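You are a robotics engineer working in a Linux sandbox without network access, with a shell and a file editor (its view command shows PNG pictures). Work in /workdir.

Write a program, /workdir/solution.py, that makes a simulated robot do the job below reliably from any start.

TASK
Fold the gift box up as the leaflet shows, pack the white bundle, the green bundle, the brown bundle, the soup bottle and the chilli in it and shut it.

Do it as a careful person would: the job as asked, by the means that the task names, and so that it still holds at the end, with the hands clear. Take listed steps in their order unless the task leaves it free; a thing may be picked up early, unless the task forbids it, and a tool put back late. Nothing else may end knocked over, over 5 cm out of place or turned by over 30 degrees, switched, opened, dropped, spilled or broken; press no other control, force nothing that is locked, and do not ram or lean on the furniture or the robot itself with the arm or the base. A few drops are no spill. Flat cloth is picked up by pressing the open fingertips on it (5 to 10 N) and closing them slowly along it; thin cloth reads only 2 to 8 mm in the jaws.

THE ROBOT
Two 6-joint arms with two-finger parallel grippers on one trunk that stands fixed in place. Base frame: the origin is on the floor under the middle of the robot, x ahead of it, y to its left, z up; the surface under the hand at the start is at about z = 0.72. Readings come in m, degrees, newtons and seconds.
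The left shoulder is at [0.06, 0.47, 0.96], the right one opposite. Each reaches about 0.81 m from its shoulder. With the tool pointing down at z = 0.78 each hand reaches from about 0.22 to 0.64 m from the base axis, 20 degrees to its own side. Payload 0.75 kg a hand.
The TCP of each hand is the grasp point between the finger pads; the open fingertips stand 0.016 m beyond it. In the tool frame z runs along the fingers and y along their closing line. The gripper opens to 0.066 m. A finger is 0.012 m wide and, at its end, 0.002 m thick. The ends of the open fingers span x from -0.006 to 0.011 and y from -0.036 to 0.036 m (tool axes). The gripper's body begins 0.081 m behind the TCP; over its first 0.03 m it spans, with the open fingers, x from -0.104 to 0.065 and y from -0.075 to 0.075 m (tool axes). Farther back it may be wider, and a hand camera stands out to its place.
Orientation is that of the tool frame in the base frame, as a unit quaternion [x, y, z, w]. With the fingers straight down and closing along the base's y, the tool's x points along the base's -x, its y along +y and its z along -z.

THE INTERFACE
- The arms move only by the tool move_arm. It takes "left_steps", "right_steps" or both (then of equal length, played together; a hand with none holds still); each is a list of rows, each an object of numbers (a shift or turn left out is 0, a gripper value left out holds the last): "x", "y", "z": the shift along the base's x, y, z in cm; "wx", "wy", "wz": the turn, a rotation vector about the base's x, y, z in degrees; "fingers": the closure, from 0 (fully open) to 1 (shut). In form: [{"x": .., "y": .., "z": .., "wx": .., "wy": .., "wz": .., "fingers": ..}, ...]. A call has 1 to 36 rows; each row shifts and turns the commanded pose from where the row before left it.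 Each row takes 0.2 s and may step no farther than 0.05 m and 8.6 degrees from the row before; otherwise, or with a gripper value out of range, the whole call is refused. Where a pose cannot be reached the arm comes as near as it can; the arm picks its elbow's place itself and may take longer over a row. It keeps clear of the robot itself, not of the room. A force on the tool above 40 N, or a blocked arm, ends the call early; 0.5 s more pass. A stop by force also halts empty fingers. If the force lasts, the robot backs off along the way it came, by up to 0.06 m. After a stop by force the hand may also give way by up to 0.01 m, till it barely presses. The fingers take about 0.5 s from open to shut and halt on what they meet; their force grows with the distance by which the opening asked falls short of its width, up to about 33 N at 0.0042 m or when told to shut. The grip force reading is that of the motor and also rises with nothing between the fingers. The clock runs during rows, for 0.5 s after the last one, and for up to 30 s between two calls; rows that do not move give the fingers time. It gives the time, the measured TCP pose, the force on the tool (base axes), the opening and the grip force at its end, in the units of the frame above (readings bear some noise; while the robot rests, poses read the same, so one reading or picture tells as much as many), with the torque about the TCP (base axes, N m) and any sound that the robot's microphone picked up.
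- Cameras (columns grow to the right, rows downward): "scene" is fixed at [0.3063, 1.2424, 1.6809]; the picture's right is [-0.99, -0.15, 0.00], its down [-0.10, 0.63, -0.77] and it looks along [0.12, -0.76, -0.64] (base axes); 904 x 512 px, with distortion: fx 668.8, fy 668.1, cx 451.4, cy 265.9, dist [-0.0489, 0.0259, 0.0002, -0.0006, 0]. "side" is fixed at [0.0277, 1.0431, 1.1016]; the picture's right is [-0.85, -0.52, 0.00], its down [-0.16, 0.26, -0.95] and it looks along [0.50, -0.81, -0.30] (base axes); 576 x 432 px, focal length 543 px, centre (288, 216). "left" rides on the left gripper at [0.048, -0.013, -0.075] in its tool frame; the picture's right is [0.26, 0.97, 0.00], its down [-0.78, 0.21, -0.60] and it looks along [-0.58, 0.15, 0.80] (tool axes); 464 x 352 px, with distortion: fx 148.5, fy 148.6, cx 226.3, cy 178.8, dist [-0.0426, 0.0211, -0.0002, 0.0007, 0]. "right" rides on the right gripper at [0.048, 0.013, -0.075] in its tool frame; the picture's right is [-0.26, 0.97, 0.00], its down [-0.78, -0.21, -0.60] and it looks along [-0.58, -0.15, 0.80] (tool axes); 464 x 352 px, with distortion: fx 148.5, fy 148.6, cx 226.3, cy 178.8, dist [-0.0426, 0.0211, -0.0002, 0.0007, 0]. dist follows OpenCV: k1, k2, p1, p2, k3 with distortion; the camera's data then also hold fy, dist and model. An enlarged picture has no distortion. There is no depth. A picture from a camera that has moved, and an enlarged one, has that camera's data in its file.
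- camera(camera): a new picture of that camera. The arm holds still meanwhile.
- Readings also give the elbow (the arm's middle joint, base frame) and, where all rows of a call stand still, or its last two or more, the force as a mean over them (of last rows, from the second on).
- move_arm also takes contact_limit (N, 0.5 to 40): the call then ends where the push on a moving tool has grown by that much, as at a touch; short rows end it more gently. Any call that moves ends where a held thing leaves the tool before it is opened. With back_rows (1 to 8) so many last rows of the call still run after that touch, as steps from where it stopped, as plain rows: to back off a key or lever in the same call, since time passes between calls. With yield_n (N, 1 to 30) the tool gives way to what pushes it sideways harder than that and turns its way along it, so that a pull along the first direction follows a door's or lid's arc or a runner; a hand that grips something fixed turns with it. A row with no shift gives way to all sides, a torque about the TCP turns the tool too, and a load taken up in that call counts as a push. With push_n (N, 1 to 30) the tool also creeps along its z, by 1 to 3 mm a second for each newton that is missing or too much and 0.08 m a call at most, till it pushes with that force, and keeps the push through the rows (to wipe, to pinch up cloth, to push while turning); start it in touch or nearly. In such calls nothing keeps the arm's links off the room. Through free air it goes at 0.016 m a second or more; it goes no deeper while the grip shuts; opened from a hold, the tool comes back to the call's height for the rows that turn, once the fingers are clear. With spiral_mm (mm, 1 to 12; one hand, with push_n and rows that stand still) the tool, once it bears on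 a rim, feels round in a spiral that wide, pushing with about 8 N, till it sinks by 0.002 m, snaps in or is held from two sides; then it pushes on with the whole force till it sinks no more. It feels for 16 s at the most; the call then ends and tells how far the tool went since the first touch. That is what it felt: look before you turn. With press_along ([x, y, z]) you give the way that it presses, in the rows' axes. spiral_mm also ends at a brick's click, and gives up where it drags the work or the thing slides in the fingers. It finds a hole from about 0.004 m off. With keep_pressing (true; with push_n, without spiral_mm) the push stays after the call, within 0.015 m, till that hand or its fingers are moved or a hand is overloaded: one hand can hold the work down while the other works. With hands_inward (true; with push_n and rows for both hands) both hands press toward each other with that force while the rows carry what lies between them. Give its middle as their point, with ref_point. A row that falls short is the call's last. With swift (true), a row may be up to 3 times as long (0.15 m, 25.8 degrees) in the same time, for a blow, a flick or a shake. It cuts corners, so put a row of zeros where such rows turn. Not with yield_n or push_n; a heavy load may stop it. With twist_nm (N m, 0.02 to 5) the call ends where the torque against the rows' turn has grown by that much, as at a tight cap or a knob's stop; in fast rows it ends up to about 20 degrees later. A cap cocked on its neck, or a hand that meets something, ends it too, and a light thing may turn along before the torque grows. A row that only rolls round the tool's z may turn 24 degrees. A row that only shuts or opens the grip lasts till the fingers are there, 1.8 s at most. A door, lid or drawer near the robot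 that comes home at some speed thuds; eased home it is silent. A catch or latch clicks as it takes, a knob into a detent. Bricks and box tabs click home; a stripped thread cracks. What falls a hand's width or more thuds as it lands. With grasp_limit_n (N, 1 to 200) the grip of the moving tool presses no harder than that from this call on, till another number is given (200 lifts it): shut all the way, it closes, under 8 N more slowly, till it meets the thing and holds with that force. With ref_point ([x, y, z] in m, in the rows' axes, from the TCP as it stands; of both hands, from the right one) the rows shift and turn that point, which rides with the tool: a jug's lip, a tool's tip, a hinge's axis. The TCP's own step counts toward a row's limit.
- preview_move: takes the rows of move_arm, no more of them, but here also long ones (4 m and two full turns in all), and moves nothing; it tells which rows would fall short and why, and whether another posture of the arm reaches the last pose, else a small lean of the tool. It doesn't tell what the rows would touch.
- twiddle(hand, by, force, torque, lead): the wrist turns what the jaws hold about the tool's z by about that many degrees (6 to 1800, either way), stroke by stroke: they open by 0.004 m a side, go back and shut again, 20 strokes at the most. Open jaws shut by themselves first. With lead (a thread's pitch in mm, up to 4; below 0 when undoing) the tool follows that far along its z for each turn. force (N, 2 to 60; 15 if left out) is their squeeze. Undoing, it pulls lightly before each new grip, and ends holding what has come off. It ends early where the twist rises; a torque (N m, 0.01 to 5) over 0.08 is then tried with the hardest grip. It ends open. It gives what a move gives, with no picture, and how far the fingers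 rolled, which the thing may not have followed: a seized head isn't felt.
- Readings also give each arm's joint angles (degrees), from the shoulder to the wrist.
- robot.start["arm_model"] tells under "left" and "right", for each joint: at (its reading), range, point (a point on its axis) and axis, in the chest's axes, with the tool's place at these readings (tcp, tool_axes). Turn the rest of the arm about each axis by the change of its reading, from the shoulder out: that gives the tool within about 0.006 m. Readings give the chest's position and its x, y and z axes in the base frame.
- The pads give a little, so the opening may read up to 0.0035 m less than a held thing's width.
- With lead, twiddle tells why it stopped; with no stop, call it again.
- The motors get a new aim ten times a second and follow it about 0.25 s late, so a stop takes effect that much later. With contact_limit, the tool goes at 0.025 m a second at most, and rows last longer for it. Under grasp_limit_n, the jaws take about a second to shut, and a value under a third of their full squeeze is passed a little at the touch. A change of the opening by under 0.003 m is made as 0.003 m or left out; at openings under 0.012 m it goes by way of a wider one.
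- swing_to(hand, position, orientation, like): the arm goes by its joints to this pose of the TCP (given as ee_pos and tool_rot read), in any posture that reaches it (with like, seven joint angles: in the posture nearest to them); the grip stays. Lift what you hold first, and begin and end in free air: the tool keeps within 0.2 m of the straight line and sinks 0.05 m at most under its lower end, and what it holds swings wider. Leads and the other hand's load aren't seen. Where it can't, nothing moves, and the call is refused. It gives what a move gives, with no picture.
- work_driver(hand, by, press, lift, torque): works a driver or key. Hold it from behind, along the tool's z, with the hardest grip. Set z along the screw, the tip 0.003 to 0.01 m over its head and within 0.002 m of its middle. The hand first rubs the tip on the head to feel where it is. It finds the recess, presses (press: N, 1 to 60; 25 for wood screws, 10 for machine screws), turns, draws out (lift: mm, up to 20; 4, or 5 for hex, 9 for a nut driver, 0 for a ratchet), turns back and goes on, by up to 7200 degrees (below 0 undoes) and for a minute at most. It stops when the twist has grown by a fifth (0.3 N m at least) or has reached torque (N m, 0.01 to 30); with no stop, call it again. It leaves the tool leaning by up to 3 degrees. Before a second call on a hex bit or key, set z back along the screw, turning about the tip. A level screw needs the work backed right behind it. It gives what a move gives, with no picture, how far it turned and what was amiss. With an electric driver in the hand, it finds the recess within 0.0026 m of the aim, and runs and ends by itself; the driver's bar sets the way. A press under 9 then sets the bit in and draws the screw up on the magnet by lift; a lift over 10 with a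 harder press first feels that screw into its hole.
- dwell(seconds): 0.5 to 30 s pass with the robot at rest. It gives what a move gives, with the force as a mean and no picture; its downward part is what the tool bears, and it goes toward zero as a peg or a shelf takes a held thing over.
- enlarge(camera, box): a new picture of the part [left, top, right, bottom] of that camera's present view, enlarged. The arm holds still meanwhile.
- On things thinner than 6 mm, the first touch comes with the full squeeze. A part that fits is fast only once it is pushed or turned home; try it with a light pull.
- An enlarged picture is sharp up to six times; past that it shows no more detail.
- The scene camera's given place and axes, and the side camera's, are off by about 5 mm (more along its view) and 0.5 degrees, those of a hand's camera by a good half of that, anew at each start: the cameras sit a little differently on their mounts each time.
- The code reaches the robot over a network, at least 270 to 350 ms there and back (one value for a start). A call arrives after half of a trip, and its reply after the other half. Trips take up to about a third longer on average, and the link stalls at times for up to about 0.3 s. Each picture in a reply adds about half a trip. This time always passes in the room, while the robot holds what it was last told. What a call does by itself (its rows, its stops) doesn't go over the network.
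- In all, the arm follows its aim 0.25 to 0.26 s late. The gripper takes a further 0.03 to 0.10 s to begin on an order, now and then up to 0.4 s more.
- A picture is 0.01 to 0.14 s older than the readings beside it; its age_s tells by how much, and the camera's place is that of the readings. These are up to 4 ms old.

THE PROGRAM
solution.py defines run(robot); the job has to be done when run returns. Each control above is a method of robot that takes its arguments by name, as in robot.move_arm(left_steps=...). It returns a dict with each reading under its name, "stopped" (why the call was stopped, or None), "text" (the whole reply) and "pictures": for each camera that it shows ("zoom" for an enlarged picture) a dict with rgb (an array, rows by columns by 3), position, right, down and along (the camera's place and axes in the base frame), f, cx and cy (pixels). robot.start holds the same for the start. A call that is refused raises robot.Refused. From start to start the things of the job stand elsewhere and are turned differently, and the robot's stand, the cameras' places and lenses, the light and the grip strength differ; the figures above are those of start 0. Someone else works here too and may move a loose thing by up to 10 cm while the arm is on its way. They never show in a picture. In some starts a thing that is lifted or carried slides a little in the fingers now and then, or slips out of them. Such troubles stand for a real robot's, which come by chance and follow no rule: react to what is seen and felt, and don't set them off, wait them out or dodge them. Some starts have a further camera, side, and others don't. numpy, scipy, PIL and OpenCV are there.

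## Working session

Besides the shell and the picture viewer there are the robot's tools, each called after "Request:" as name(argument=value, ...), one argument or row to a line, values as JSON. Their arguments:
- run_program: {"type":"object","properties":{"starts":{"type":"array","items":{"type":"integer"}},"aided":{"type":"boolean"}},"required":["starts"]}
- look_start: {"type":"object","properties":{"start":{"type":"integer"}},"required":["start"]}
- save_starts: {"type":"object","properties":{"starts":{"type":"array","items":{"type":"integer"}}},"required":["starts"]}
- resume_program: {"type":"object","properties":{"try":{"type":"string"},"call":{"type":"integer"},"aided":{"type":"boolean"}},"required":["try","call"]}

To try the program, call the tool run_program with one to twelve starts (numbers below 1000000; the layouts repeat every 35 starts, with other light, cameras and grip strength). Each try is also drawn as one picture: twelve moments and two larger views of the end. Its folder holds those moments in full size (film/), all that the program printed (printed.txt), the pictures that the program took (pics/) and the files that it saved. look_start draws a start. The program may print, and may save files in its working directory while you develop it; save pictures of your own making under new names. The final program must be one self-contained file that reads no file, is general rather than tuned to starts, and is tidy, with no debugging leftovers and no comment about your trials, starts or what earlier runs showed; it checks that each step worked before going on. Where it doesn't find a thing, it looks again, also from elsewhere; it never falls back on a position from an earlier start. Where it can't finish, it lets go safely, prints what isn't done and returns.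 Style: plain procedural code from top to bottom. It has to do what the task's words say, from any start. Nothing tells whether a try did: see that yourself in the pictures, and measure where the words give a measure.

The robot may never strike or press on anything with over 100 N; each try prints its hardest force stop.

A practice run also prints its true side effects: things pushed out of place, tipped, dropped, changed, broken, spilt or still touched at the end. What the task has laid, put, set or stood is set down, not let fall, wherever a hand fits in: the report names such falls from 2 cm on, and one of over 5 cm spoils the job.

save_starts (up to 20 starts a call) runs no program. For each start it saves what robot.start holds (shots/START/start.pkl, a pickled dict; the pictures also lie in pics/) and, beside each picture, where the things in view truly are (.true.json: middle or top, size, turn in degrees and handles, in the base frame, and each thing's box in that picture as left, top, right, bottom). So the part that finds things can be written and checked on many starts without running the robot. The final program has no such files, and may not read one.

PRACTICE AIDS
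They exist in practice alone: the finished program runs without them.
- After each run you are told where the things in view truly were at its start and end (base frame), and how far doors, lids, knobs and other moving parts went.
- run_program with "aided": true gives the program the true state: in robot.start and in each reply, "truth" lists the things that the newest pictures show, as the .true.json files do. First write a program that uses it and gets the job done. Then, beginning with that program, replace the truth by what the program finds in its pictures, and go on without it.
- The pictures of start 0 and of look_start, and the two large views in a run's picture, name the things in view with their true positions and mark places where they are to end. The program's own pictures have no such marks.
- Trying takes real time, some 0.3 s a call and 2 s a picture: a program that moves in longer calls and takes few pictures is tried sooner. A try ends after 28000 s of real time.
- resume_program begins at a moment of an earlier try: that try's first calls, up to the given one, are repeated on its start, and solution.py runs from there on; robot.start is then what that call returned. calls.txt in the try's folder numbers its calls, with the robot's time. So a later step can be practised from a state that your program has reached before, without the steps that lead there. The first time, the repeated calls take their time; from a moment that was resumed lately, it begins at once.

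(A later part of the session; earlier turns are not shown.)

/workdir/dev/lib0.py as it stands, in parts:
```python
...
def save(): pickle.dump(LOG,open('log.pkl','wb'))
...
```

```bash
cd /workdir && md5sum solution.py tmp/final_099.py && ls runs | tail -14 && ls runs/099_start26041 runs/099_start26041/pics | head -200 && cat runs/099_start26041/printed.txt
```

```text
a745ce0c1335006cda1173042a17cd99  solution.py
a745ce0c1335006cda1173042a17cd99  tmp/final_099.py
097_start16002
098_start16002
099_start25032
099_start26041
099_start27030
099_start28030
099_start29013
099_start30018
099_start31019
099_start32003
099_start33022
099_start34009
099_start35031
099_start36020
runs/099_start26041:
calls.txt
film
film.png
pics
printed.txt
solution.py

runs/099_start26041/pics:
000_left.json
000_left.png
000_right.json
000_right.png
000_scene.json
000_scene.png
000_side.json
000_side.png
005_left.json
005_left.png
009_left.json
009_left.png
013_left.json
013_left.png
017_left.json
017_left.png
021_left.json
021_left.png
025_left.json
025_left.png
031_right.json
031_right.png
035_right.json
035_right.png
039_right.json
039_right.png
043_right.json
043_right.png
046_right.json
046_right.png
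050_right.json
050_right.png
056_right.json
056_right.png
060_right.json
060_right.png
065_right.json
065_right.png
081_right.json
081_right.png
086_right.json
086_right.png
101_right.json
101_right.png
105_right.json
105_right.png
120_right.json
120_right.png
123_right.json
123_right.png
138_right.json
138_right.png
142_right.json
142_right.png
156_right.json
156_right.png
160_right.json
160_right.png
165_left.json
165_left.png
168_left.json
168_left.png
179_left.json
179_left.png
183_right.json
183_right.png
190_left.json
190_left.png
204_left.json
204_left.png
209_right.json
209_right.png
216_left.json
216_left.png
230_left.json
230_left.png
233_left.json
233_left.png
244_left.json
244_left.png
248_left.json
248_left.png
251_left.json
251_left.png
255_left.json
255_left.png
258_left.json
258_left.png
261_left.json
261_left.png
264_left.json
264_left.png
268_left.json
268_left.png
271_left.json
271_left.png
274_left.json
274_left.png
277_left.json
277_left.png
280_left.json
280_left.png
284_left.json
284_left.png
288_right.json
288_right.png
291_right.json
291_right.png
294_right.json
294_right.png
298_right.json
298_right.png
301_right.json
301_right.png
304_right.json
304_right.png
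307_right.json
307_right.png
310_right.json
310_right.png
313_right.json
313_right.png
317_right.json
317_right.png
320_right.json
320_right.png
323_right.json
323_right.png
328_left.json
328_left.png
331_left.json
331_left.png
341_left.json
341_left.png
344_left.json
344_left.png
356_left.json
356_left.png
368_left.json
368_left.png
371_left.json
371_left.png
381_left.json
381_left.png
386_right.json
386_right.png
392_left.json
392_left.png
402_left.json
402_left.png
405_left.json
405_left.png
415_left.json
415_left.png
418_left.json
418_left.png
421_left.json
421_left.png
430_left.json
430_left.png
443_right.json
443_right.png
447_left.json
447_left.png
451_left.json
451_left.png
461_left.json
461_left.png
465_right.json
465_right.png
471_left.json
471_left.png
485_left.json
485_left.png
488_left.json
488_left.png
498_left.json
498_left.png
501_left.json
501_left.png
507_right.json
507_right.png
517_right.json
517_right.png
527_right.json
527_right.png
539_left.json
539_left.png
545_right.json
545_right.png
569_left.json
The box is folded, packed and shut.
```

```bash
cd /workdir && cat src/d_carry.py
```

```text
# ---------------------------------------------------------------------------------------- carrying

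GRASP_HEIGHT = 9
CARRY_HEIGHT = 85
LOOK_HEIGHT = 110
TRUNK = 195  # the x from which a low hand is well clear of the robot's trunk


def tool_for(heading, pitch, roll=0):
    """The tool across a thing that lies along heading, tipped along it by pitch and aside by roll."""
    return rz(heading) @ rx(roll) @ DOWN @ ry(pitch)


def lookout(spot, R):
    """The aim from which the hand's camera has a good view of a spot on the table."""
    return over(np.r_[spot[:2] + 0.45 * LOOK_HEIGHT * R[:2, 2] / R[2, 2], LOOK_HEIGHT], R, OPEN)


def strain(hand, spot, R):
    """How awkward it is to bring the tip down at a spot on the table; infinite if it can't be done."""
    points = np.array([(*spot, GRASP_HEIGHT), (*spot, LOOK_HEIGHT), lookout(spot, R)["p"]])
    angles = [solve(hand, point, R) for point in points]
    x, y, z = (HULL @ R.T + points[0]).T
    meets_robot = ((x < TRUNK) & (z < 150)).any()
    if meets_robot or z.min() < 26 or any(q is None or q[4] < 15 or abs(q[5]) > 160 for q in angles):
        return np.inf
    if np.ptp(angles, axis=0)[3] > 70:
        return np.inf
    low = angles[0]
    near_leaflet = np.maximum(0, np.minimum(x - 560 - 0.4 * z, y + 100)).max()
    return near_leaflet / 3 + 4 * max(0, low[1] - 62) + max(0, 25 - low[4]) + abs(low[5]) / 30


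def grasps(hand, name):
    """The ways (heading, pitch, roll) in which the hand can take the thing, the easiest first."""
    x, y, yaw = state["things"][name]
    long, wide = THINGS[name]["size"]
    headings = (yaw, yaw + 180) if long > wide else range(0, 360, 30)
    rolls = (0, -8, 8, -16, 16) if long > wide else (0,)
    ways = itertools.product(headings, (0, -10, 10, -20, 20, -30, -38, -43), rolls)
    costs = {way: strain(hand, (x, y), tool_for(*way)) + abs(way[1]) + 3 * abs(way[2]) for way in ways}
    return sorted((way for way in costs if costs[way] < np.inf), key=costs.get)


def spine(name, pose):
    """Points along the middle of a thing that lies at (x, y, yaw)."""
    long, wide = THINGS[name]["size"]
    return np.array(pose[:2]) + np.outer(np.linspace(-0.5, 0.5, 9), rz(pose[2])[:2, 0]) * (long - wide)


def in_the_way(name, pose, margin=0):
    """Whether the thing lies where the blank or a low hand passes during the folding."""
    x, y = spine(name, pose).T
    return ((x < 590 + margin) & (y > -250 - margin) | (abs(x - 445) < 50 + margin) & (y > -375 - margin)).any()


def free_places(hand, name):
    """Places with room for the thing: out of the way for the right hand, in its reach for the left."""
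    if hand == "right":
        places = itertools.product(range(-550, -250, 15), range(310, 550, 15), (0, 90, 45, -45))
    else:
        places = itertools.product(range(-90, 0, 15), range(300, 470, 20), (0, -45, -90, 45))
    others = [spine(other, pose) for other, pose in state["things"].items() if other != name]
    others = np.concatenate(others + [rims(state["box"])[0][::3, :2]])
    for y, x, yaw in places:
        points = spine(name, (x, y, yaw))
        if hand == "right" and in_the_way(name, (x, y, yaw), 10) or points[:, 0].min() < 280:
            continue
        if length(points[:, None] - others).min() > 58:
            yield x, y, yaw


def slot(name):
    """The thing's place in the box. The round jar is set down with the fingers closing along u."""
    axes, origin = box_frame()
    long, wide = THINGS[name]["size"]
    x, y, _ = origin + axes @ [*THINGS[name]["slot"], 0]
    return x, y, state["box"]["yaw"] + (0 if long > wide else 90)


def level_route(start, end, pitch):
    """Aims that carry a thing level from one pose (x, y, heading) to another."""
    return [over((x, y, CARRY_HEIGHT), tool_for(heading, pitch))
            for x, y, heading in np.linspace(start, end, 4)]


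def plan_carry(hand, name, places):
    """A grasp of the thing and the first of the places (x, y, heading) it can be set down at, or None."""
    x, y, _ = state["things"][name]
    places = list(places)
    for heading, pitch, roll in grasps(hand, name)[:12]:
        q = solve(hand, np.array([x, y, CARRY_HEIGHT]), tool_for(heading, pitch, roll))
        for *spot, yaw in places:
            turn = (yaw - heading + 90) % 180 - 90
            for goal in (heading + turn, heading + turn - np.copysign(180, turn)):
                if strain(hand, spot, tool_for(goal, pitch)) < 25:
                    route = level_route((x, y, heading), (*spot, goal), pitch)[2 if roll else 1:]
                    if straight_path(hand, q, np.zeros(6), 0, route, 40, 10):
                        return (heading, pitch, roll), (*spot, goal), route
    return None


def look_at_thing(hand, name, R):
    """Measure the thing from just above it. Tells whether it lies about where it was thought to.

    Glare may spoil its looks, so a poor match counts for more with each search that leads back here.
    """
    make_room(hand)
    swing(hand, lookout(state["things"][name], R))
    pose, margins = match_thing(take_view(hand), name)
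    moved = length(pose[:2] - state["things"][name][:2]) > 15
    if margins.min() < (0 if moved else -0.1 * (1 + state["searches"])):
        rise(hand, 150)
        make_room("right")
        survey([name], state["searches"])
        state["searches"] += 1
        return False
    state["things"][name], state["searches"] = pose, 0
    return not moved


def drag_into_reach(name):
    """Hook the shut fingers over a thing that can't be taken: pull it off the trunk, or toward a shoulder."""
    ways = {hand: np.r_[state["things"][name][:2] - shoulder(hand)[:2], 0] for hand in HANDS}
    hand = min(HANDS, key=lambda hand: length(ways[hand]))
    if state["things"][name][0] < TRUNK + 100:
        heading, pitch = 165 * HANDS[hand], -38
    else:
        heading = np.degrees(np.arctan2(ways[hand][1], ways[hand][0]))
        pitch = -np.interp(length(ways[hand]), [510, 680], [0, 44])
    R, out = tool_for(heading, pitch), rz(heading)[:, 0]
    if look_at_thing(hand, name, R):
        points = [np.r_[state["things"][name][:2], 8] + past * out for past in range(31, 0, -2)]
        beyond = next((point for point in points
                       if point[0] > TRUNK - 10 and solve(hand, point + 2 * out, R) is not None), points[-1])
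        move(hand, over(beyond + 60 * UP, R, 0), over(beyond + 30 * UP, R))
        work(hand, over(beyond, R, push=-UP), step=4)
        work(hand, over(beyond - 95 * out, tool_for(heading, 0.6 * pitch), push=-UP - out), step=8)
        press(hand, 0)
        rise(hand, LOOK_HEIGHT)
        state["things"][name] -= 80 * out


def take(hand, name, R, gap):
    """Close the fingers on the thing and lift it. Tells whether it is in the hand."""
    x, y, _ = state["things"][name]
    wide = THINGS[name]["size"][1]
    height = max(GRASP_HEIGHT, 2 + (wide / 2 + gap) * abs(R[2, 1]))
    swing(hand, over((x, y, LOOK_HEIGHT), R, wide + 2 * gap))
    move(hand, over((x, y, 42), R))
    move(hand, over((x, y, height), R), step=10)
    grip(hand, 0, 12)
    if abs(opening(hand) - wide) > 7:
        grip(hand, opening(hand) + 2 * gap)
        rise(hand, LOOK_HEIGHT)
        return False
    rise(hand, CARRY_HEIGHT)
    return opening(hand) > 10


def set_down(hand, place, pitch, floor):
    x, y, heading = place
    R = tool_for(heading, pitch)
    move(hand, over((x, y, CARRY_HEIGHT), R), over((x, y, 45), R))
    if opening(hand) > 10:
        move(hand, over((x, y, floor + GRASP_HEIGHT), R), step=10)
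        grip(hand, opening(hand) + 7)
    rise(hand, LOOK_HEIGHT)


def make_room(hand):
    """Rest the other arm, so that this one has the middle of the table."""
    other = "left" if hand == "right" else "right"
    if abs(tip_pose(other, state[other]["goal"])[0][1]) < 280:
        rest(other)


def is_packed(name, slack):
    x, y, yaw = state["things"][name]
    long, wide = THINGS[name]["size"]
    u, v = (in_box_frame(np.array([x, y, 0]))[:2] - THINGS[name]["slot"]) / slack
    askew = abs((yaw - state["box"]["yaw"] + 90) % 180 - 90)
    return abs(u) < 6 and -14 < v < 7 and (long == wide or askew < 7 * slack)


def aim_into_box(name, heading):
    """Look at the box and at how the thing sits in the fingers. Gives the hand's place (x, y, heading)."""
    view = see_box("right", (5, 3))
    x, y, yaw = slot(name)
    pose, margins = match_thing(view, name, CARRY_HEIGHT - GRASP_HEIGHT)
    slid, aside, _ = (pose - tip_pose("right", view["joints"])[0]) @ rz(heading)
    if margins[0] > 0 and abs(aside) < 8 and 5 < abs(slid) < THINGS[name]["size"][0] / 2:
        x, y = (x, y) - slid * rz(heading)[:2, 0]
    return x, y, heading + (yaw - heading + 90) % 180 - 90


def bring(name, pack):
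    """Put the thing into the box, or else out of the way within easy reach of the right hand."""
    for tries in range(12):
        if pack and tries and is_packed(name, 1 + tries / 12):
            return
        hand, plan = "right", plan_carry("right", name, [slot(name)]) if pack else None
        into_box = plan is not None
        for helper in ("right", "left"):
            if plan is None:
                hand, plan = helper, plan_carry(helper, name, free_places(helper, name))
        if plan is None:
            drag_into_reach(name)
            continue
        (heading, pitch, roll), place, route = plan
        yaw = state["things"][name][2]
        if not look_at_thing(hand, name, tool_for(heading, pitch, roll)):
            continue
        x, y, new_yaw = state["things"][name]
        turned = (new_yaw - yaw + 90) % 180 - 90
        R = tool_for(heading + turned, pitch, roll)
        cramped = pack and np.abs(in_box_frame(np.array([x, y, 0]))).max() < 85
        if abs(turned) > 8 or strain(hand, (x, y), R) == np.inf or not take(hand, name, R, 5 if cramped else 10):
            continue
        try:
            move(hand, *route, turn=8)
            if into_box:
                place = aim_into_box(name, place[2])
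            set_down(hand, place, pitch, 2 * HALF_CARD if into_box else 0)
        except Trouble:
            rise(hand, CARRY_HEIGHT)
            swing(hand, over((x, y, CARRY_HEIGHT), R))
            set_down(hand, (x, y, heading + turned), pitch, 0)
            raise
        state["things"][name] = np.array(slot(name) if into_box else place, float)
        arrived = look_at_thing(hand, name, tool_for(place[2], pitch))
        if into_box:
            see_box(hand)
        if arrived and not pack and hand == "right":
            return
    raise Trouble(f"the {name} can't be brought to its place")


def clear_table():
    """Move the things away from where the box is folded, the nearest to the right arm first."""
    for _ in range(4):
        make_room("right")
        survey(THINGS)
        poses = state["things"]
        distance = {name: length(poses[name][:2] - shoulder("right")[:2]) for name in THINGS}
        names = [name for name in THINGS if in_the_way(name, poses[name]) or distance[name] > 575]
        for name in sorted(names, key=distance.get):
            bring(name, pack=False)
        if not names:
            return rest("right")
    raise Trouble("the table can't be cleared")
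```

View /workdir/runs/099_start26041/film.png

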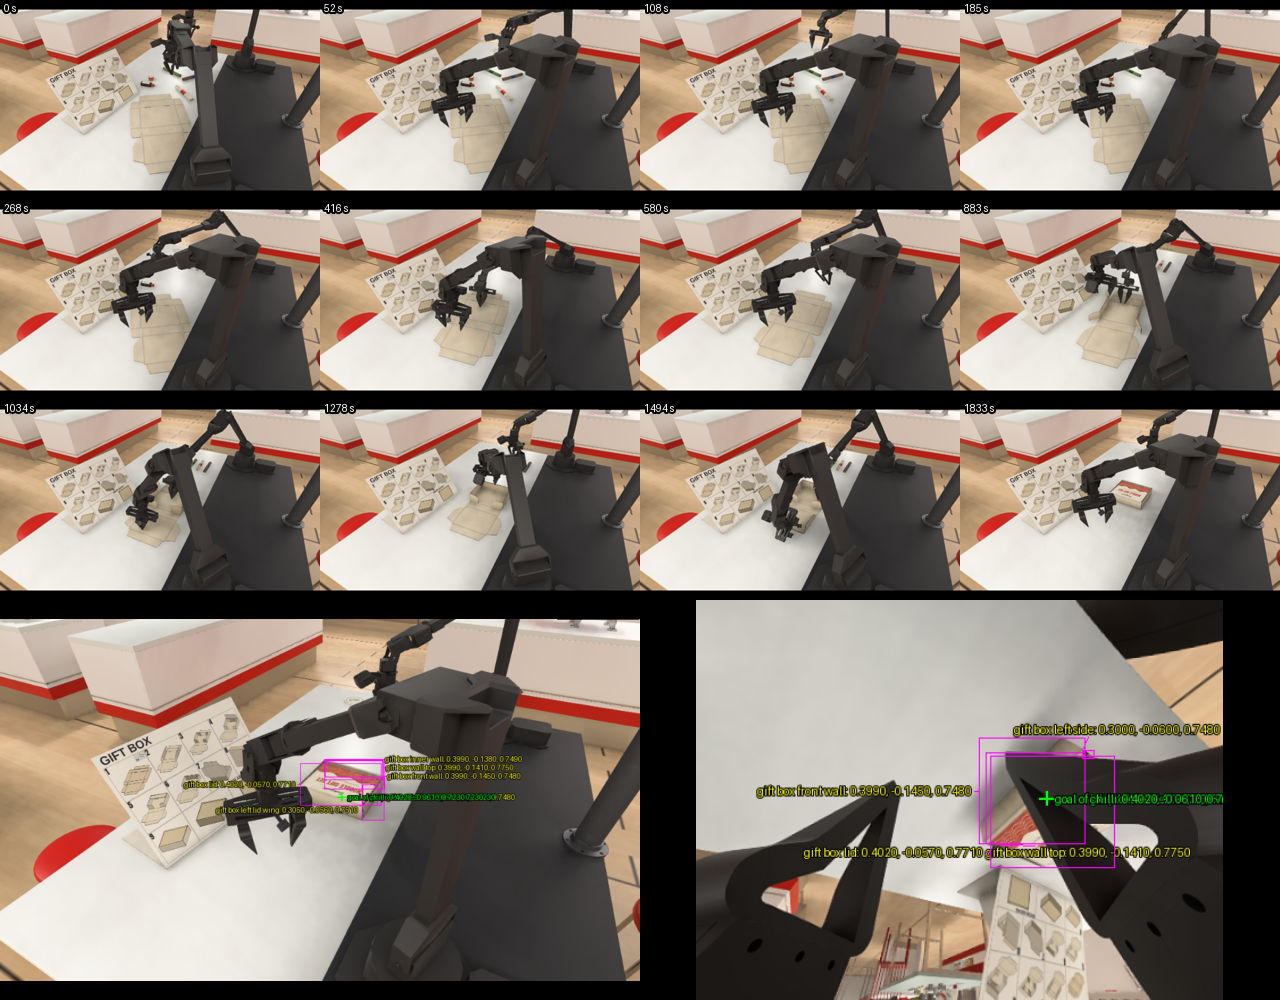

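```bash
cd /workdir && wc -l runs/099_start26041/calls.txt && sed -n '560,800p' runs/099_start26041/calls.txt | cut -c1-150; ls runs/099_start26041/pics | grep png | tail -50 | tr '\n' ' '
```

```text
782 runs/099_start26041/calls.txt
560 1330.7 s move_arm
561 1332.1 s move_arm
562 1333.9 s move_arm
563 1340.0 s move_arm
564 1342.5 s move_arm
565 1346.0 s move_arm
566 1347.3 s dwell
567 1347.7 s camera
568 1349.5 s move_arm
569 1351.0 s move_arm
570 1352.8 s move_arm
571 1354.3 s move_arm
572 1360.1 s move_arm
573 1362.0 s move_arm
574 1368.1 s move_arm
575 1370.6 s move_arm
576 1375.9 s move_arm
577 1384.0 s move_arm
578 1386.1 s move_arm
579 1387.4 s dwell
580 1387.7 s camera
581 1389.8 s move_arm
582 1391.9 s move_arm
583 1393.3 s move_arm
584 1398.8 s move_arm
585 1400.2 s dwell
586 1400.5 s camera
587 1402.5 s move_arm
588 1404.5 s move_arm
589 1410.4 s move_arm
590 1411.7 s move_arm
591 1415.1 s move_arm
592 1416.8 s move_arm
593 1418.2 s dwell
594 1418.5 s camera
595 1420.2 s move_arm
596 1421.5 s dwell
597 1421.8 s camera
598 1426.2 s move_arm
599 1427.6 s dwell
600 1428.0 s camera
601 1429.9 s move_arm
602 1431.9 s move_arm
603 1438.0 s move_arm
604 1439.3 s move_arm
605 1442.8 s move_arm
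606 1444.3 s move_arm
607 1445.8 s dwell
608 1446.1 s camera
609 1449.8 s move_arm
610 1451.2 s dwell
611 1451.5 s camera
612 1453.3 s move_arm
613 1455.5 s move_arm
614 1460.7 s move_arm
615 1464.1 s move_arm
616 1465.8 s move_arm
617 1467.2 s dwell
618 1467.6 s camera
619 1470.3 s move_arm
620 1475.8 s move_arm
621 1481.3 s move_arm
622 1482.6 s dwell
623 1482.9 s camera
624 1485.0 s move_arm
625 1487.2 s move_arm
626 1489.0 s move_arm
627 1492.8 s move_arm
628 1494.5 s move_arm
629 1495.8 s move_arm
630 1499.0 s move_arm
631 1502.3 s move_arm
632 1505.6 s move_arm
633 1521.4 s dwell
634 1525.6 s move_arm
635 1527.0 s move_arm
636 1528.7 s move_arm
637 1533.2 s move_arm
638 1535.8 s move_arm
639 1542.8 s move_arm
640 1544.2 s dwell
641 1544.6 s camera
642 1546.5 s move_arm
643 1548.2 s move_arm
644 1550.0 s move_arm
645 1551.9 s move_arm
646 1553.8 s move_arm
647 1558.3 s move_arm
648 1559.5 s move_arm
649 1561.0 s dwell
650 1561.3 s camera
651 1563.6 s move_arm
652 1565.5 s move_arm
653 1566.9 s move_arm
654 1568.3 s dwell
655 1568.6 s camera
656 1570.5 s dwell
657 1570.9 s camera
658 1577.8 s move_arm
659 1579.1 s dwell
660 1579.5 s camera
661 1581.4 s move_arm
662 1583.0 s move_arm
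663 1584.9 s move_arm
664 1586.8 s move_arm
665 1588.7 s move_arm
666 1593.5 s move_arm
667 1594.9 s dwell
668 1595.2 s camera
669 1597.7 s move_arm
670 1599.5 s move_arm
671 1601.1 s move_arm
672 1603.2 s move_arm
673 1605.0 s move_arm
674 1606.4 s dwell
675 1606.8 s camera
676 1608.7 s dwell
677 1609.0 s camera
678 1617.5 s move_arm
679 1619.3 s move_arm
680 1620.6 s dwell
681 1621.1 s camera
682 1623.6 s move_arm
683 1625.3 s move_arm
684 1627.1 s move_arm
685 1629.4 s move_arm
686 1631.2 s move_arm
687 1635.9 s move_arm
688 1637.2 s dwell
689 1637.6 s camera
690 1640.2 s move_arm
691 1642.0 s move_arm
692 1643.6 s move_arm
693 1645.7 s move_arm
694 1646.9 s move_arm
695 1648.3 s dwell
696 1648.7 s camera
697 1650.6 s dwell
698 1651.0 s camera
699 1656.6 s move_arm
700 1658.0 s dwell
701 1658.3 s camera
702 1660.3 s move_arm
703 1662.2 s move_arm
704 1664.0 s move_arm
705 1665.9 s move_arm
706 1667.8 s move_arm
707 1672.6 s move_arm
708 1673.9 s dwell
709 1674.3 s camera
710 1676.7 s move_arm
711 1678.6 s move_arm
712 1680.0 s move_arm
713 1682.1 s move_arm
714 1684.0 s move_arm
715 1685.3 s dwell
716 1685.7 s camera
717 1687.7 s dwell
718 1688.0 s camera
719 1696.6 s move_arm
720 1698.2 s move_arm
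721 1699.6 s dwell
722 1699.9 s camera
723 1701.6 s move_arm
724 1703.2 s move_arm
725 1705.1 s move_arm
726 1707.2 s move_arm
727 1709.1 s move_arm
728 1714.4 s move_arm
729 1715.8 s dwell
730 1716.2 s camera
731 1718.3 s move_arm
732 1720.2 s move_arm
733 1721.8 s move_arm
734 1723.9 s move_arm
735 1725.7 s move_arm
736 1727.0 s dwell
737 1727.3 s camera
738 1729.1 s dwell
739 1729.5 s camera
740 1731.4 s move_arm
741 1738.0 s move_arm
742 1739.4 s dwell
743 1739.7 s camera
744 1742.0 s move_arm
745 1744.1 s move_arm
746 1745.7 s move_arm
747 1749.0 s move_arm
748 1752.2 s move_arm
749 1757.5 s move_arm
750 1760.4 s move_arm
751 1761.6 s move_arm
752 1763.2 s move_arm
753 1765.0 s move_arm
754 1766.8 s move_arm
755 1769.3 s move_arm
756 1773.6 s move_arm
757 1774.9 s move_arm
758 1776.1 s move_arm
759 1777.4 s move_arm
760 1778.9 s move_arm
761 1780.1 s move_arm
762 1781.6 s move_arm
763 1782.8 s move_arm
764 1784.5 s move_arm
765 1785.7 s move_arm
766 1787.2 s move_arm
767 1788.6 s move_arm
768 1790.0 s move_arm
769 1791.5 s move_arm
770 1792.9 s move_arm
771 1794.2 s move_arm
772 1796.5 s move_arm
773 1798.2 s move_arm
774 1800.1 s move_arm
775 1802.0 s move_arm
776 1810.2 s move_arm
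777 1811.6 s move_arm
778 1822.5 s dwell
779 1827.1 s move_arm
780 1828.5 s dwell
781 1828.8 s camera
782 1833.1 s move_arm
461_left.png 465_right.png 471_left.png 485_left.png 488_left.png 498_left.png 501_left.png 507_right.png 517_right.png 527_right.png 539_left.png 545_right.png 569_left.png 582_left.png 585_left.png 596_left.png 599_left.png 611_left.png 624_left.png 637_right.png 643_left.png 652_left.png 655_left.png 658_left.png 666_left.png 669_left.png 676_left.png 681_right.png 700_right.png 709_right.png 714_right.png 716_right.png 720_right.png 728_right.png 735_right.png 737_right.png 741_right.png 749_right.png 756_right.png 758_right.png 761_right.png 770_right.png 777_right.png 779_right.png 783_right.png 791_right.png 798_right.png 800_right.png 804_right.png 843_right.png 
```

```bash
cd /workdir && python3 - <<'E'
from PIL import Image, ImageDraw
ns=[720,728,735,741,749,756,761,770,777]
W,H=464,352
im=Image.new("RGB",(W*3,H*3))
for i,n in enumerate(ns):
    p=Image.open(f"runs/099_start26041/pics/{n}_right.png").convert("RGB")
    ImageDraw.Draw(p).text((5,5),str(n),fill=(255,0,0))
    im.paste(p,((i%3)*W,(i//3)*H))
im.save("tmp/slip26041.png")
E
cat src/a_arms.py
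```

```text
"""Fold the gift box, pack the five things in it and shut it.

Lengths are in mm, angles in degrees and forces in N. The table frame is the base frame with z = 0
on the table. The box frame lies under the middle of the box's floor, with u along the front wall
and v toward the lid. Card springs back, so every crease is first folded well past its final angle.
"""
import itertools
import re

import cv2
import numpy as np
from scipy.optimize import least_squares
from scipy.spatial.transform import Rotation

# What is known so far:
#   robot, reply    the robot and its last readings
#   left, right     each arm's goal, command, load, opening and measured errors
#   box             the box's x, y and yaw, and the angle of each panel that has been folded
#   fixed, loose    the panels that are locked at their angles, and those whose angles are only guessed
#   things, packed  where each thing lies (x, y, yaw), and which are in the box
#   rounds          the sights of the flat blank from which the arms' errors were learnt
#   clicks, searches, standoff   clicks heard, searches for a thing so far, extra distance from the trunk
state = {}


class Trouble(Exception):
    """A step did not work."""


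def require(condition, complaint):
    if not condition:
        raise Trouble(complaint)


# ---------------------------------------------------------------------------------------- geometry

UP = np.array([0.0, 0.0, 1.0])
DOWN = np.diag([-1.0, 1.0, -1.0])


def rx(angle):
    c, s = np.cos(np.radians(angle)), np.sin(np.radians(angle))
    return np.array([[1, 0, 0], [0, c, -s], [0, s, c]])


def ry(angle):
    c, s = np.cos(np.radians(angle)), np.sin(np.radians(angle))
    return np.array([[c, 0, s], [0, 1, 0], [-s, 0, c]])


def rz(angle):
    c, s = np.cos(np.radians(angle)), np.sin(np.radians(angle))
    return np.array([[c, -s, 0], [s, c, 0], [0, 0, 1]])


def matrix(turn):
    return Rotation.from_rotvec(np.radians(turn)).as_matrix()


def turn_of(R):
    return Rotation.from_matrix(R).as_rotvec(degrees=True)


def length(vector):
    return np.linalg.norm(vector, axis=-1)


def pointing(heading, lean_u=0, lean_v=0):
    """Fingers down and closing along v, then turned by heading, the wrist leaning toward u and v."""
    return matrix([-lean_v, lean_u, 0]) @ rz(heading) @ DOWN


def box_frame():
    box = state["box"]
    return rz(box["yaw"]), np.array([box["x"], box["y"], 0])


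def in_box_frame(point):
    axes, origin = box_frame()
    return (point - origin) @ axes


# -------------------------------------------------------------------------------------------- arms

HANDS = {"left": -1, "right": 1}
TABLE_HEIGHT = 720
UPPER_ARM, FOREARM, HAND, ELBOW_KINK = 305.85, 300.0, 199.7, 11.227
LIMITS = np.array([[-175, 175], [-104, 70], [2, 178], [-175, 175], [-105, 126], [-175, 175]])
STIFFNESS = np.array([43, 265, 227, 78, 37, 10.4]) * 1000  # N mm per radian
TIP = np.array([3.0, 0.0, 16.0])  # the point between the fingertips, from the TCP
OPEN = 66
FULL_GRIP = 200
ROW_AXES = ("x", "y", "z", "wx", "wy", "wz")
# Corners of the gripper's body and of its cameras, from the tip, in tool axes.
HULL = np.array([(x, side * y, z) for side in (-1, 1) for x, y, z in (
    (22, 75, -97), (-22, 75, -97), (22, 75, -130), (-22, 75, -130),
    (65, 22, -91), (-104, 25, -97), (-120, 25, -130))])


def shoulder(hand):
    return np.array([60.0, -470.0 * HANDS[hand], 960.0 - TABLE_HEIGHT])


def forward(hand, q):
    """The TCP's place, the tool's axes and the Jacobian at the joint angles q."""
    s = HANDS[hand]
    R1 = rz(s * q[0])
    R3 = R1 @ ry(q[1] + q[2] - 90)
    R4 = R3 @ rx(s * q[3])
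    R = R4 @ ry(q[4]) @ rx(s * q[5]) @ ry(90)
    base = shoulder(hand)
    elbow = base + R1 @ ry(q[1] + ELBOW_KINK) @ UP * UPPER_ARM
    wrist = elbow + R3[:, 0] * FOREARM
    p = wrist + R[:, 2] * HAND
    axes = np.array([s * UP, R1[:, 1], R1[:, 1], s * R3[:, 0], R4[:, 1], s * R[:, 2]])
    pivots = np.array([base, base, elbow, wrist, wrist, wrist])
    return p, R, np.r_[np.cross(axes, p - pivots).T, axes.T]


def inverse(hand, p, R):
    """The joint angles for a pose of the TCP, or None if it is too far."""
    s = HANDS[hand]
    wrist = p - HAND * R[:, 2] - shoulder(hand)
    c = (wrist @ wrist - UPPER_ARM ** 2 - FOREARM ** 2) / (2 * UPPER_ARM * FOREARM)
    if abs(c) > 1:
        return None
    inward = np.arctan2(FOREARM * np.sqrt(1 - c * c), UPPER_ARM + FOREARM * c)
    q1 = np.degrees(np.arctan2(wrist[1], wrist[0]))
    q2 = np.degrees(np.arctan2(length(wrist[:2]), wrist[2]) - inward) - ELBOW_KINK
    q3 = np.degrees(np.arccos(c)) + ELBOW_KINK
    M = (rz(q1) @ ry(q2 + q3 - 90)).T @ R @ ry(-90)
    q4, q5, q6 = np.degrees([np.arctan2(M[1, 0], -M[2, 0]), np.arccos(np.clip(M[0, 0], -1, 1)),
                             np.arctan2(M[0, 1], M[0, 2])])
    return np.array([s * q1, q2, q3, s * q4, q5, s * q6])


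def levers(hand, q):
    """The level distances (m) from each joint's axis to the TCP and to the wrist."""
    _, R, J = forward(hand, q)
    return J[2] / 1000, (J[2] - HAND * np.cross(J[3:].T, R[:, 2])[:, 2]) / 1000


def misreading(hand, q, errors):
    """How far the joints truly lie from their readings: fixed offsets, and flex under the weight."""
    tool, wrist = levers(hand, q)
    return errors[:6] + np.r_[0, errors[6:10] * [wrist[1], wrist[2], tool[3], tool[4]], 0]


def lead(hand, q, load):
    """How far the command must lead each joint to bear the weight and a load, and its friction."""
    tool, wrist = levers(hand, q)
    _, R, J = forward(hand, q)
    torque = J.T @ np.r_[load[:3], load[3:] + np.cross(R @ TIP, load[:3])]
    sag = [0, 2.7 * wrist[1], 2.37 * wrist[2] - 0.56 * tool[2], 2.9 * tool[3], 4.5 * tool[4], 0]
    give = np.degrees(torque / STIFFNESS)
    friction = [0.34, max(0.15, abs(1.55 * wrist[1] + 0.5 * give[1])),
                0.19 + abs(0.87 * wrist[2] + 0.45 * give[2]), 0.16, 0.09, 0.32]
    return sag + give, np.array(friction)


def joints(hand):
    """The joint readings, refined with the TCP's finer reading."""
    reply = state["reply"]
    q = np.delete(reply[hand + "_joint angles"], 2).astype(float)
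    p, _, J = forward(hand, q)
    miss = np.array(reply[hand + "_ee_pos"]) * 1000 - TABLE_HEIGHT * UP - p
    q[:3] += np.degrees(np.linalg.lstsq(J[:3, :3], miss, rcond=0.05)[0])
    return q


def opening(hand):
    return state["reply"][hand + "_gripper_width"] * 1000


def tip_pose(hand, q):
    """Where the tip truly is when the joints read q."""
    p, R, _ = forward(hand, q + misreading(hand, q, state[hand]["errors"]))
    return p + R @ TIP, R


def finger(hand, y=0):
    """The point y along the closing line from the tip, in the box frame."""
    p, R = tip_pose(hand, joints(hand))
    return in_box_frame(p + R[:, 1] * y)


def solve(hand, p, R):
    """The readings at which the tip truly has this pose, or None."""
    q = inverse(hand, p - R @ TIP, R)
    if q is None:
        return None
    errors = state[hand]["errors"]
    q = q - misreading(hand, q - misreading(hand, q, errors), errors)
    within = (q > LIMITS[:, 0] + 1.5).all() and (q < LIMITS[:, 1] - 1.5).all()
    return q if within and q[2] > 20 and q[4] > 7 else None


def solve_nearly(hand, p, R):
    """The same, but with the wrist leaning a little toward the shoulder where that is needed."""
    axis = np.cross(UP, shoulder(hand) - p)
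    answers = (solve(hand, p, matrix(lean * axis / length(axis)) @ R) for lean in range(7))
    return next((q for q in answers if q is not None), None)


def over(point, R, width=None, y=0, push=(0, 0, 0)):
    """An aim in the table frame for the point y along the closing line, pushing there with a force."""
    arm = R[:, 1] * y
    return dict(p=point - arm, R=R, width=width, load=np.r_[push, np.cross(arm, push)])


def at(point, R, width=None, y=0, push=(0, 0, 0)):
    """The same in the box frame."""
    axes, origin = box_frame()
    return over(origin + axes @ point, axes @ R, width, y, axes @ push)


def send(hand, rows, **options):
    try:
        state["reply"] = state["robot"].move_arm(**{hand + "_steps": rows}, **options)
    except state["robot"].Refused:
        start_afresh(hand)
        raise
    state["clicks"] += state["reply"]["text"].count("click")
    return state["reply"]


def wait(seconds):
    state["reply"] = state["robot"].dwell(seconds=seconds)
    state["clicks"] += state["reply"]["text"].count("click")


def start_afresh(hand):
    """Take the arm as it stands, as the robot does after a stop."""
    q = joints(hand)
    load = np.zeros(6)
    state[hand].update(goal=q, command=q + 0.8 * lead(hand, q, load)[0], load=load, moves=0)


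def back_off(hand, rows, report):
    """After a stop, get clear of the other arm or the trunk: the robot allows no move that near them."""
    if "other arm" in report:
        send(hand, [{axis: -row[axis] for axis in ROW_AXES} for row in rows[:-5:-1]])
    elif "robot's body" in report:
        send(hand, [{"x": 1.5}])
        state["standoff"] = min(state["standoff"] + 8, 16)
    start_afresh(hand)


def play(hand, path, free):
    """Drive through a path of (joints, load, width). A move through free air also learns its miss."""
    arm = state[hand]
    last = joints(hand) if free and not arm["load"].any() else arm["goal"]
    ahead, friction = lead(hand, last, arm["load"])
    side = np.clip((arm["command"] - last - ahead) / friction, -1, 1)
    p, R, _ = forward(hand, arm["command"])
    path = [(last, arm["load"], arm["width"])] + path
    rows, reached = [], []
    for i, (q, load, width) in enumerate(path):
        ahead, friction = lead(hand, q, load)
        side = np.clip(side + (path[max(i, 1)][0] - path[max(i, 1) - 1][0]) / 0.02, -1, 1)
        command = np.clip(q + ahead + side * friction, LIMITS[:, 0] + 0.5, LIMITS[:, 1] - 0.5)
        next_p, next_R, _ = forward(hand, command)
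        step = np.r_[(next_p - p) / 10, turn_of(next_R @ R.T)]
        parts = int(max(length(step[:3]) / 4.9, length(step[3:]) / 8.5)) + 1
        row = dict(zip(ROW_AXES, map(float, step / parts)))
        if width != arm["width"]:
            row["fingers"] = float(np.clip(1 - width / OPEN, 0, 1))
        rows += [row] * parts
        reached += [i] * parts
        p, R = next_p, next_R
        arm.update(command=command, goal=q, load=load, width=width)
    for first in range(0, len(rows), 36):
        reply = send(hand, rows[first:first + 36])
        if reply["stopped"] or "out of reach" in reply["text"]:
            number = re.search(r"row (\d+)", reply["text"])
            done = min(first + (int(number.group(1)) if number else 36), len(rows) - 1)
            back_off(hand, rows[:done], reply["text"])
            if free and not reply["stopped"] and length(forward(hand, arm["goal"])[0] - p) < 25:
                return
            require("left the tool" in reply["text"], f"the {hand} arm was stopped on its way")
            arm["width"] = None
            return play(hand, path[reached[done]:], free)
    if free and not arm["load"].any():
        arm["command"] = command + (joints(hand) - q) * (0.35 if arm["moves"] > 1 else 0.8)
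        arm["moves"] += 1


def straight_path(hand, q, load, width, aims, step, turn):
    """The path from the joints q through the aims, in steps of at most step and turn, or None."""
    p, R = tip_pose(hand, q)
    path = []
    for aim in aims:
        shift, spin, more = aim["p"] - p, turn_of(aim["R"] @ R.T), aim["load"] - load
        wider = 0 if aim["width"] is None else aim["width"] - width
        count = int(np.ceil(max(1, length(shift) / step, length(spin) / turn, length(more[:3]) / 10)))
        for t in np.arange(1, count + 1) / count:
            before, q = q, solve_nearly(hand, p + shift * t, matrix(spin * t) @ R)
            if q is None or np.abs(q - before).max() > 90:
                return None
            path.append((q, load + more * t, width + wider * t))
        p, R, load, width = aim["p"], aim["R"], aim["load"], width + wider
    return path


def move(hand, *aims, step=30, turn=6, free=True):
    arm = state[hand]
    path = straight_path(hand, arm["goal"], arm["load"], arm["width"], aims, step, turn)
    require(path, f"the {hand} arm cannot reach where it has to go")
    play(hand, path, free)


def work(hand, *aims, step=30, turn=6):
    """A move in touch with something."""
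    move(hand, *aims, step=step, turn=turn, free=False)


def swing(hand, aim):
    """Go through free air by the joints."""
    arm = state[hand]
    q = solve_nearly(hand, aim["p"], aim["R"])
    require(q is not None, f"the {hand} arm cannot reach where it has to go")
    way = q - arm["goal"]
    count = int(max(np.abs(way) @ [1.6, 1.6, 1.2, 0.5, 0.5, 0.5], np.abs(way).max()) / 7) + 1
    width = arm["width"] if aim["width"] is None else aim["width"]
    play(hand, [(arm["goal"] + way * (i + 1) / count, np.zeros(6), width) for i in range(count)], True)


def grip(hand, width, force=FULL_GRIP):
    send(hand, [{"fingers": float(np.clip(1 - width / OPEN, 0, 1))}], grasp_limit_n=force)
    state[hand]["width"] = width


def press(hand, force, y=0):
    """Press down where the hand stands."""
    state[hand]["goal"] = joints(hand)
    R = box_frame()[0].T @ tip_pose(hand, joints(hand))[1]
    work(hand, at(finger(hand, y) - UP, R, y=y, push=-force * UP))


def rise(hand, height, width=None):
    """Stop pushing and go straight up."""
    p, R = tip_pose(hand, state[hand]["goal"])
    move(hand, over(p, R), over([p[0], p[1], max(height, p[2])], R, width))


def rest(hand):
    swing(hand, over((360, 30 - 330 * HANDS[hand], 170), pointing(45 * HANDS[hand])))
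```

View /workdir/tmp/slip26041.png

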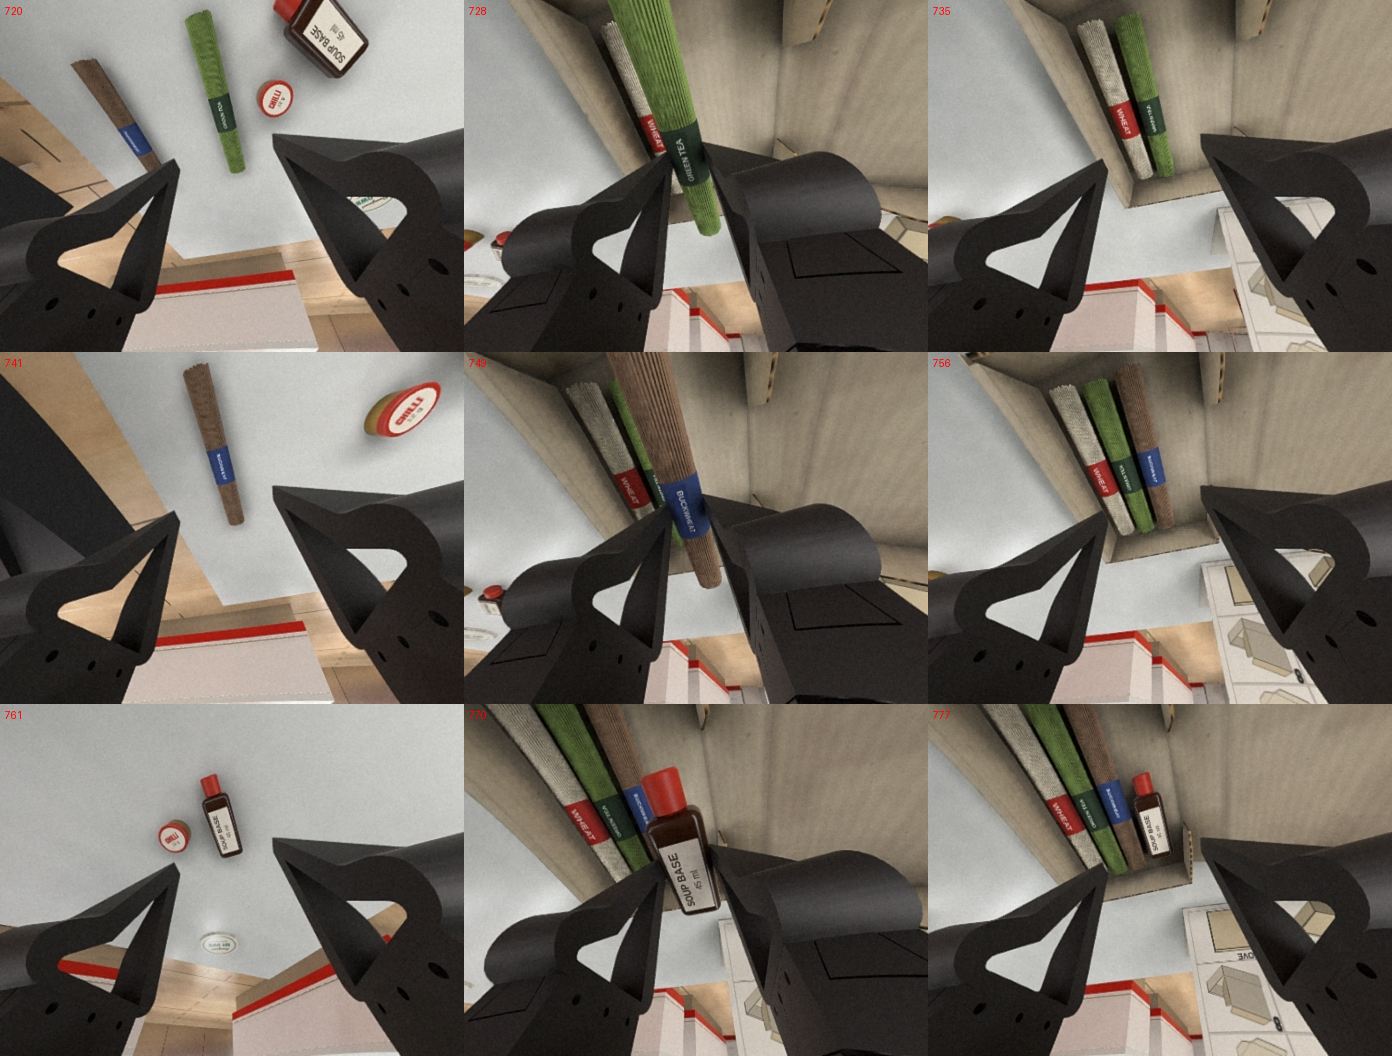

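```bash
cd /workdir && python3 - <<'E'
from PIL import Image, ImageDraw
ns=[700,709,714]
W,H=464,352
im=Image.new("RGB",(W*3,H))
for i,n in enumerate(ns):
    p=Image.open(f"runs/099_start26041/pics/{n}_right.png").convert("RGB")
    ImageDraw.Draw(p).text((5,5),str(n),fill=(255,0,0))
    im.paste(p,((i%3)*W,(i//3)*H))
im.save("tmp/slip26041b.png")
E
grep -n "def run" -A 70 src/e_fold.py; grep -n "def pack" -A 25 src/e_fold.py
```

```text
511:def run(robot):
512-    begin(robot)
513-    for number, step in enumerate(STEPS):
514-        if not any(attempt(step) for _ in range(3)):
515-            print("Not done: " + ", ".join(left.__name__.replace("_", " ") for left in STEPS[number:]))
516-            return
517-    print("The box is folded, packed and shut.")
518-
519-
479:def pack_things():
480-    for name in THINGS:
481-        if name not in state["packed"]:
482-            bring(name, pack=True)
483-            state["packed"].append(name)
484-
485-
486-# A step that goes wrong is begun again; it leaves out what is done already.
487-STEPS = [look_around, clear_table, measure_arms, pry_sides, raise_sides_and_back_ears, clear_table,
488-         turn_front_ears_in, fold_front_wall, raise_wings_and_flap, raise_lid, pack_things, shut_lid]
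489-
490-
491-def begin(robot):
492-    state.clear()
493-    state.update(robot=robot, reply=robot.start, clicks=0, rounds=[], searches=0, standoff=0, things={},
494-                 packed=[], fixed=(), loose=(), box=dict(zip(POSE, SIDES_STATION)))
495-    for hand in HANDS:
496-        state[hand] = dict(errors=np.zeros(16), width=opening(hand))
497-        start_afresh(hand)
498-
499-
500-def attempt(step):
501-    """Tells whether the step worked."""
502-    try:
503-        step()
504-    except (Trouble, state["robot"].Refused) as trouble:
```

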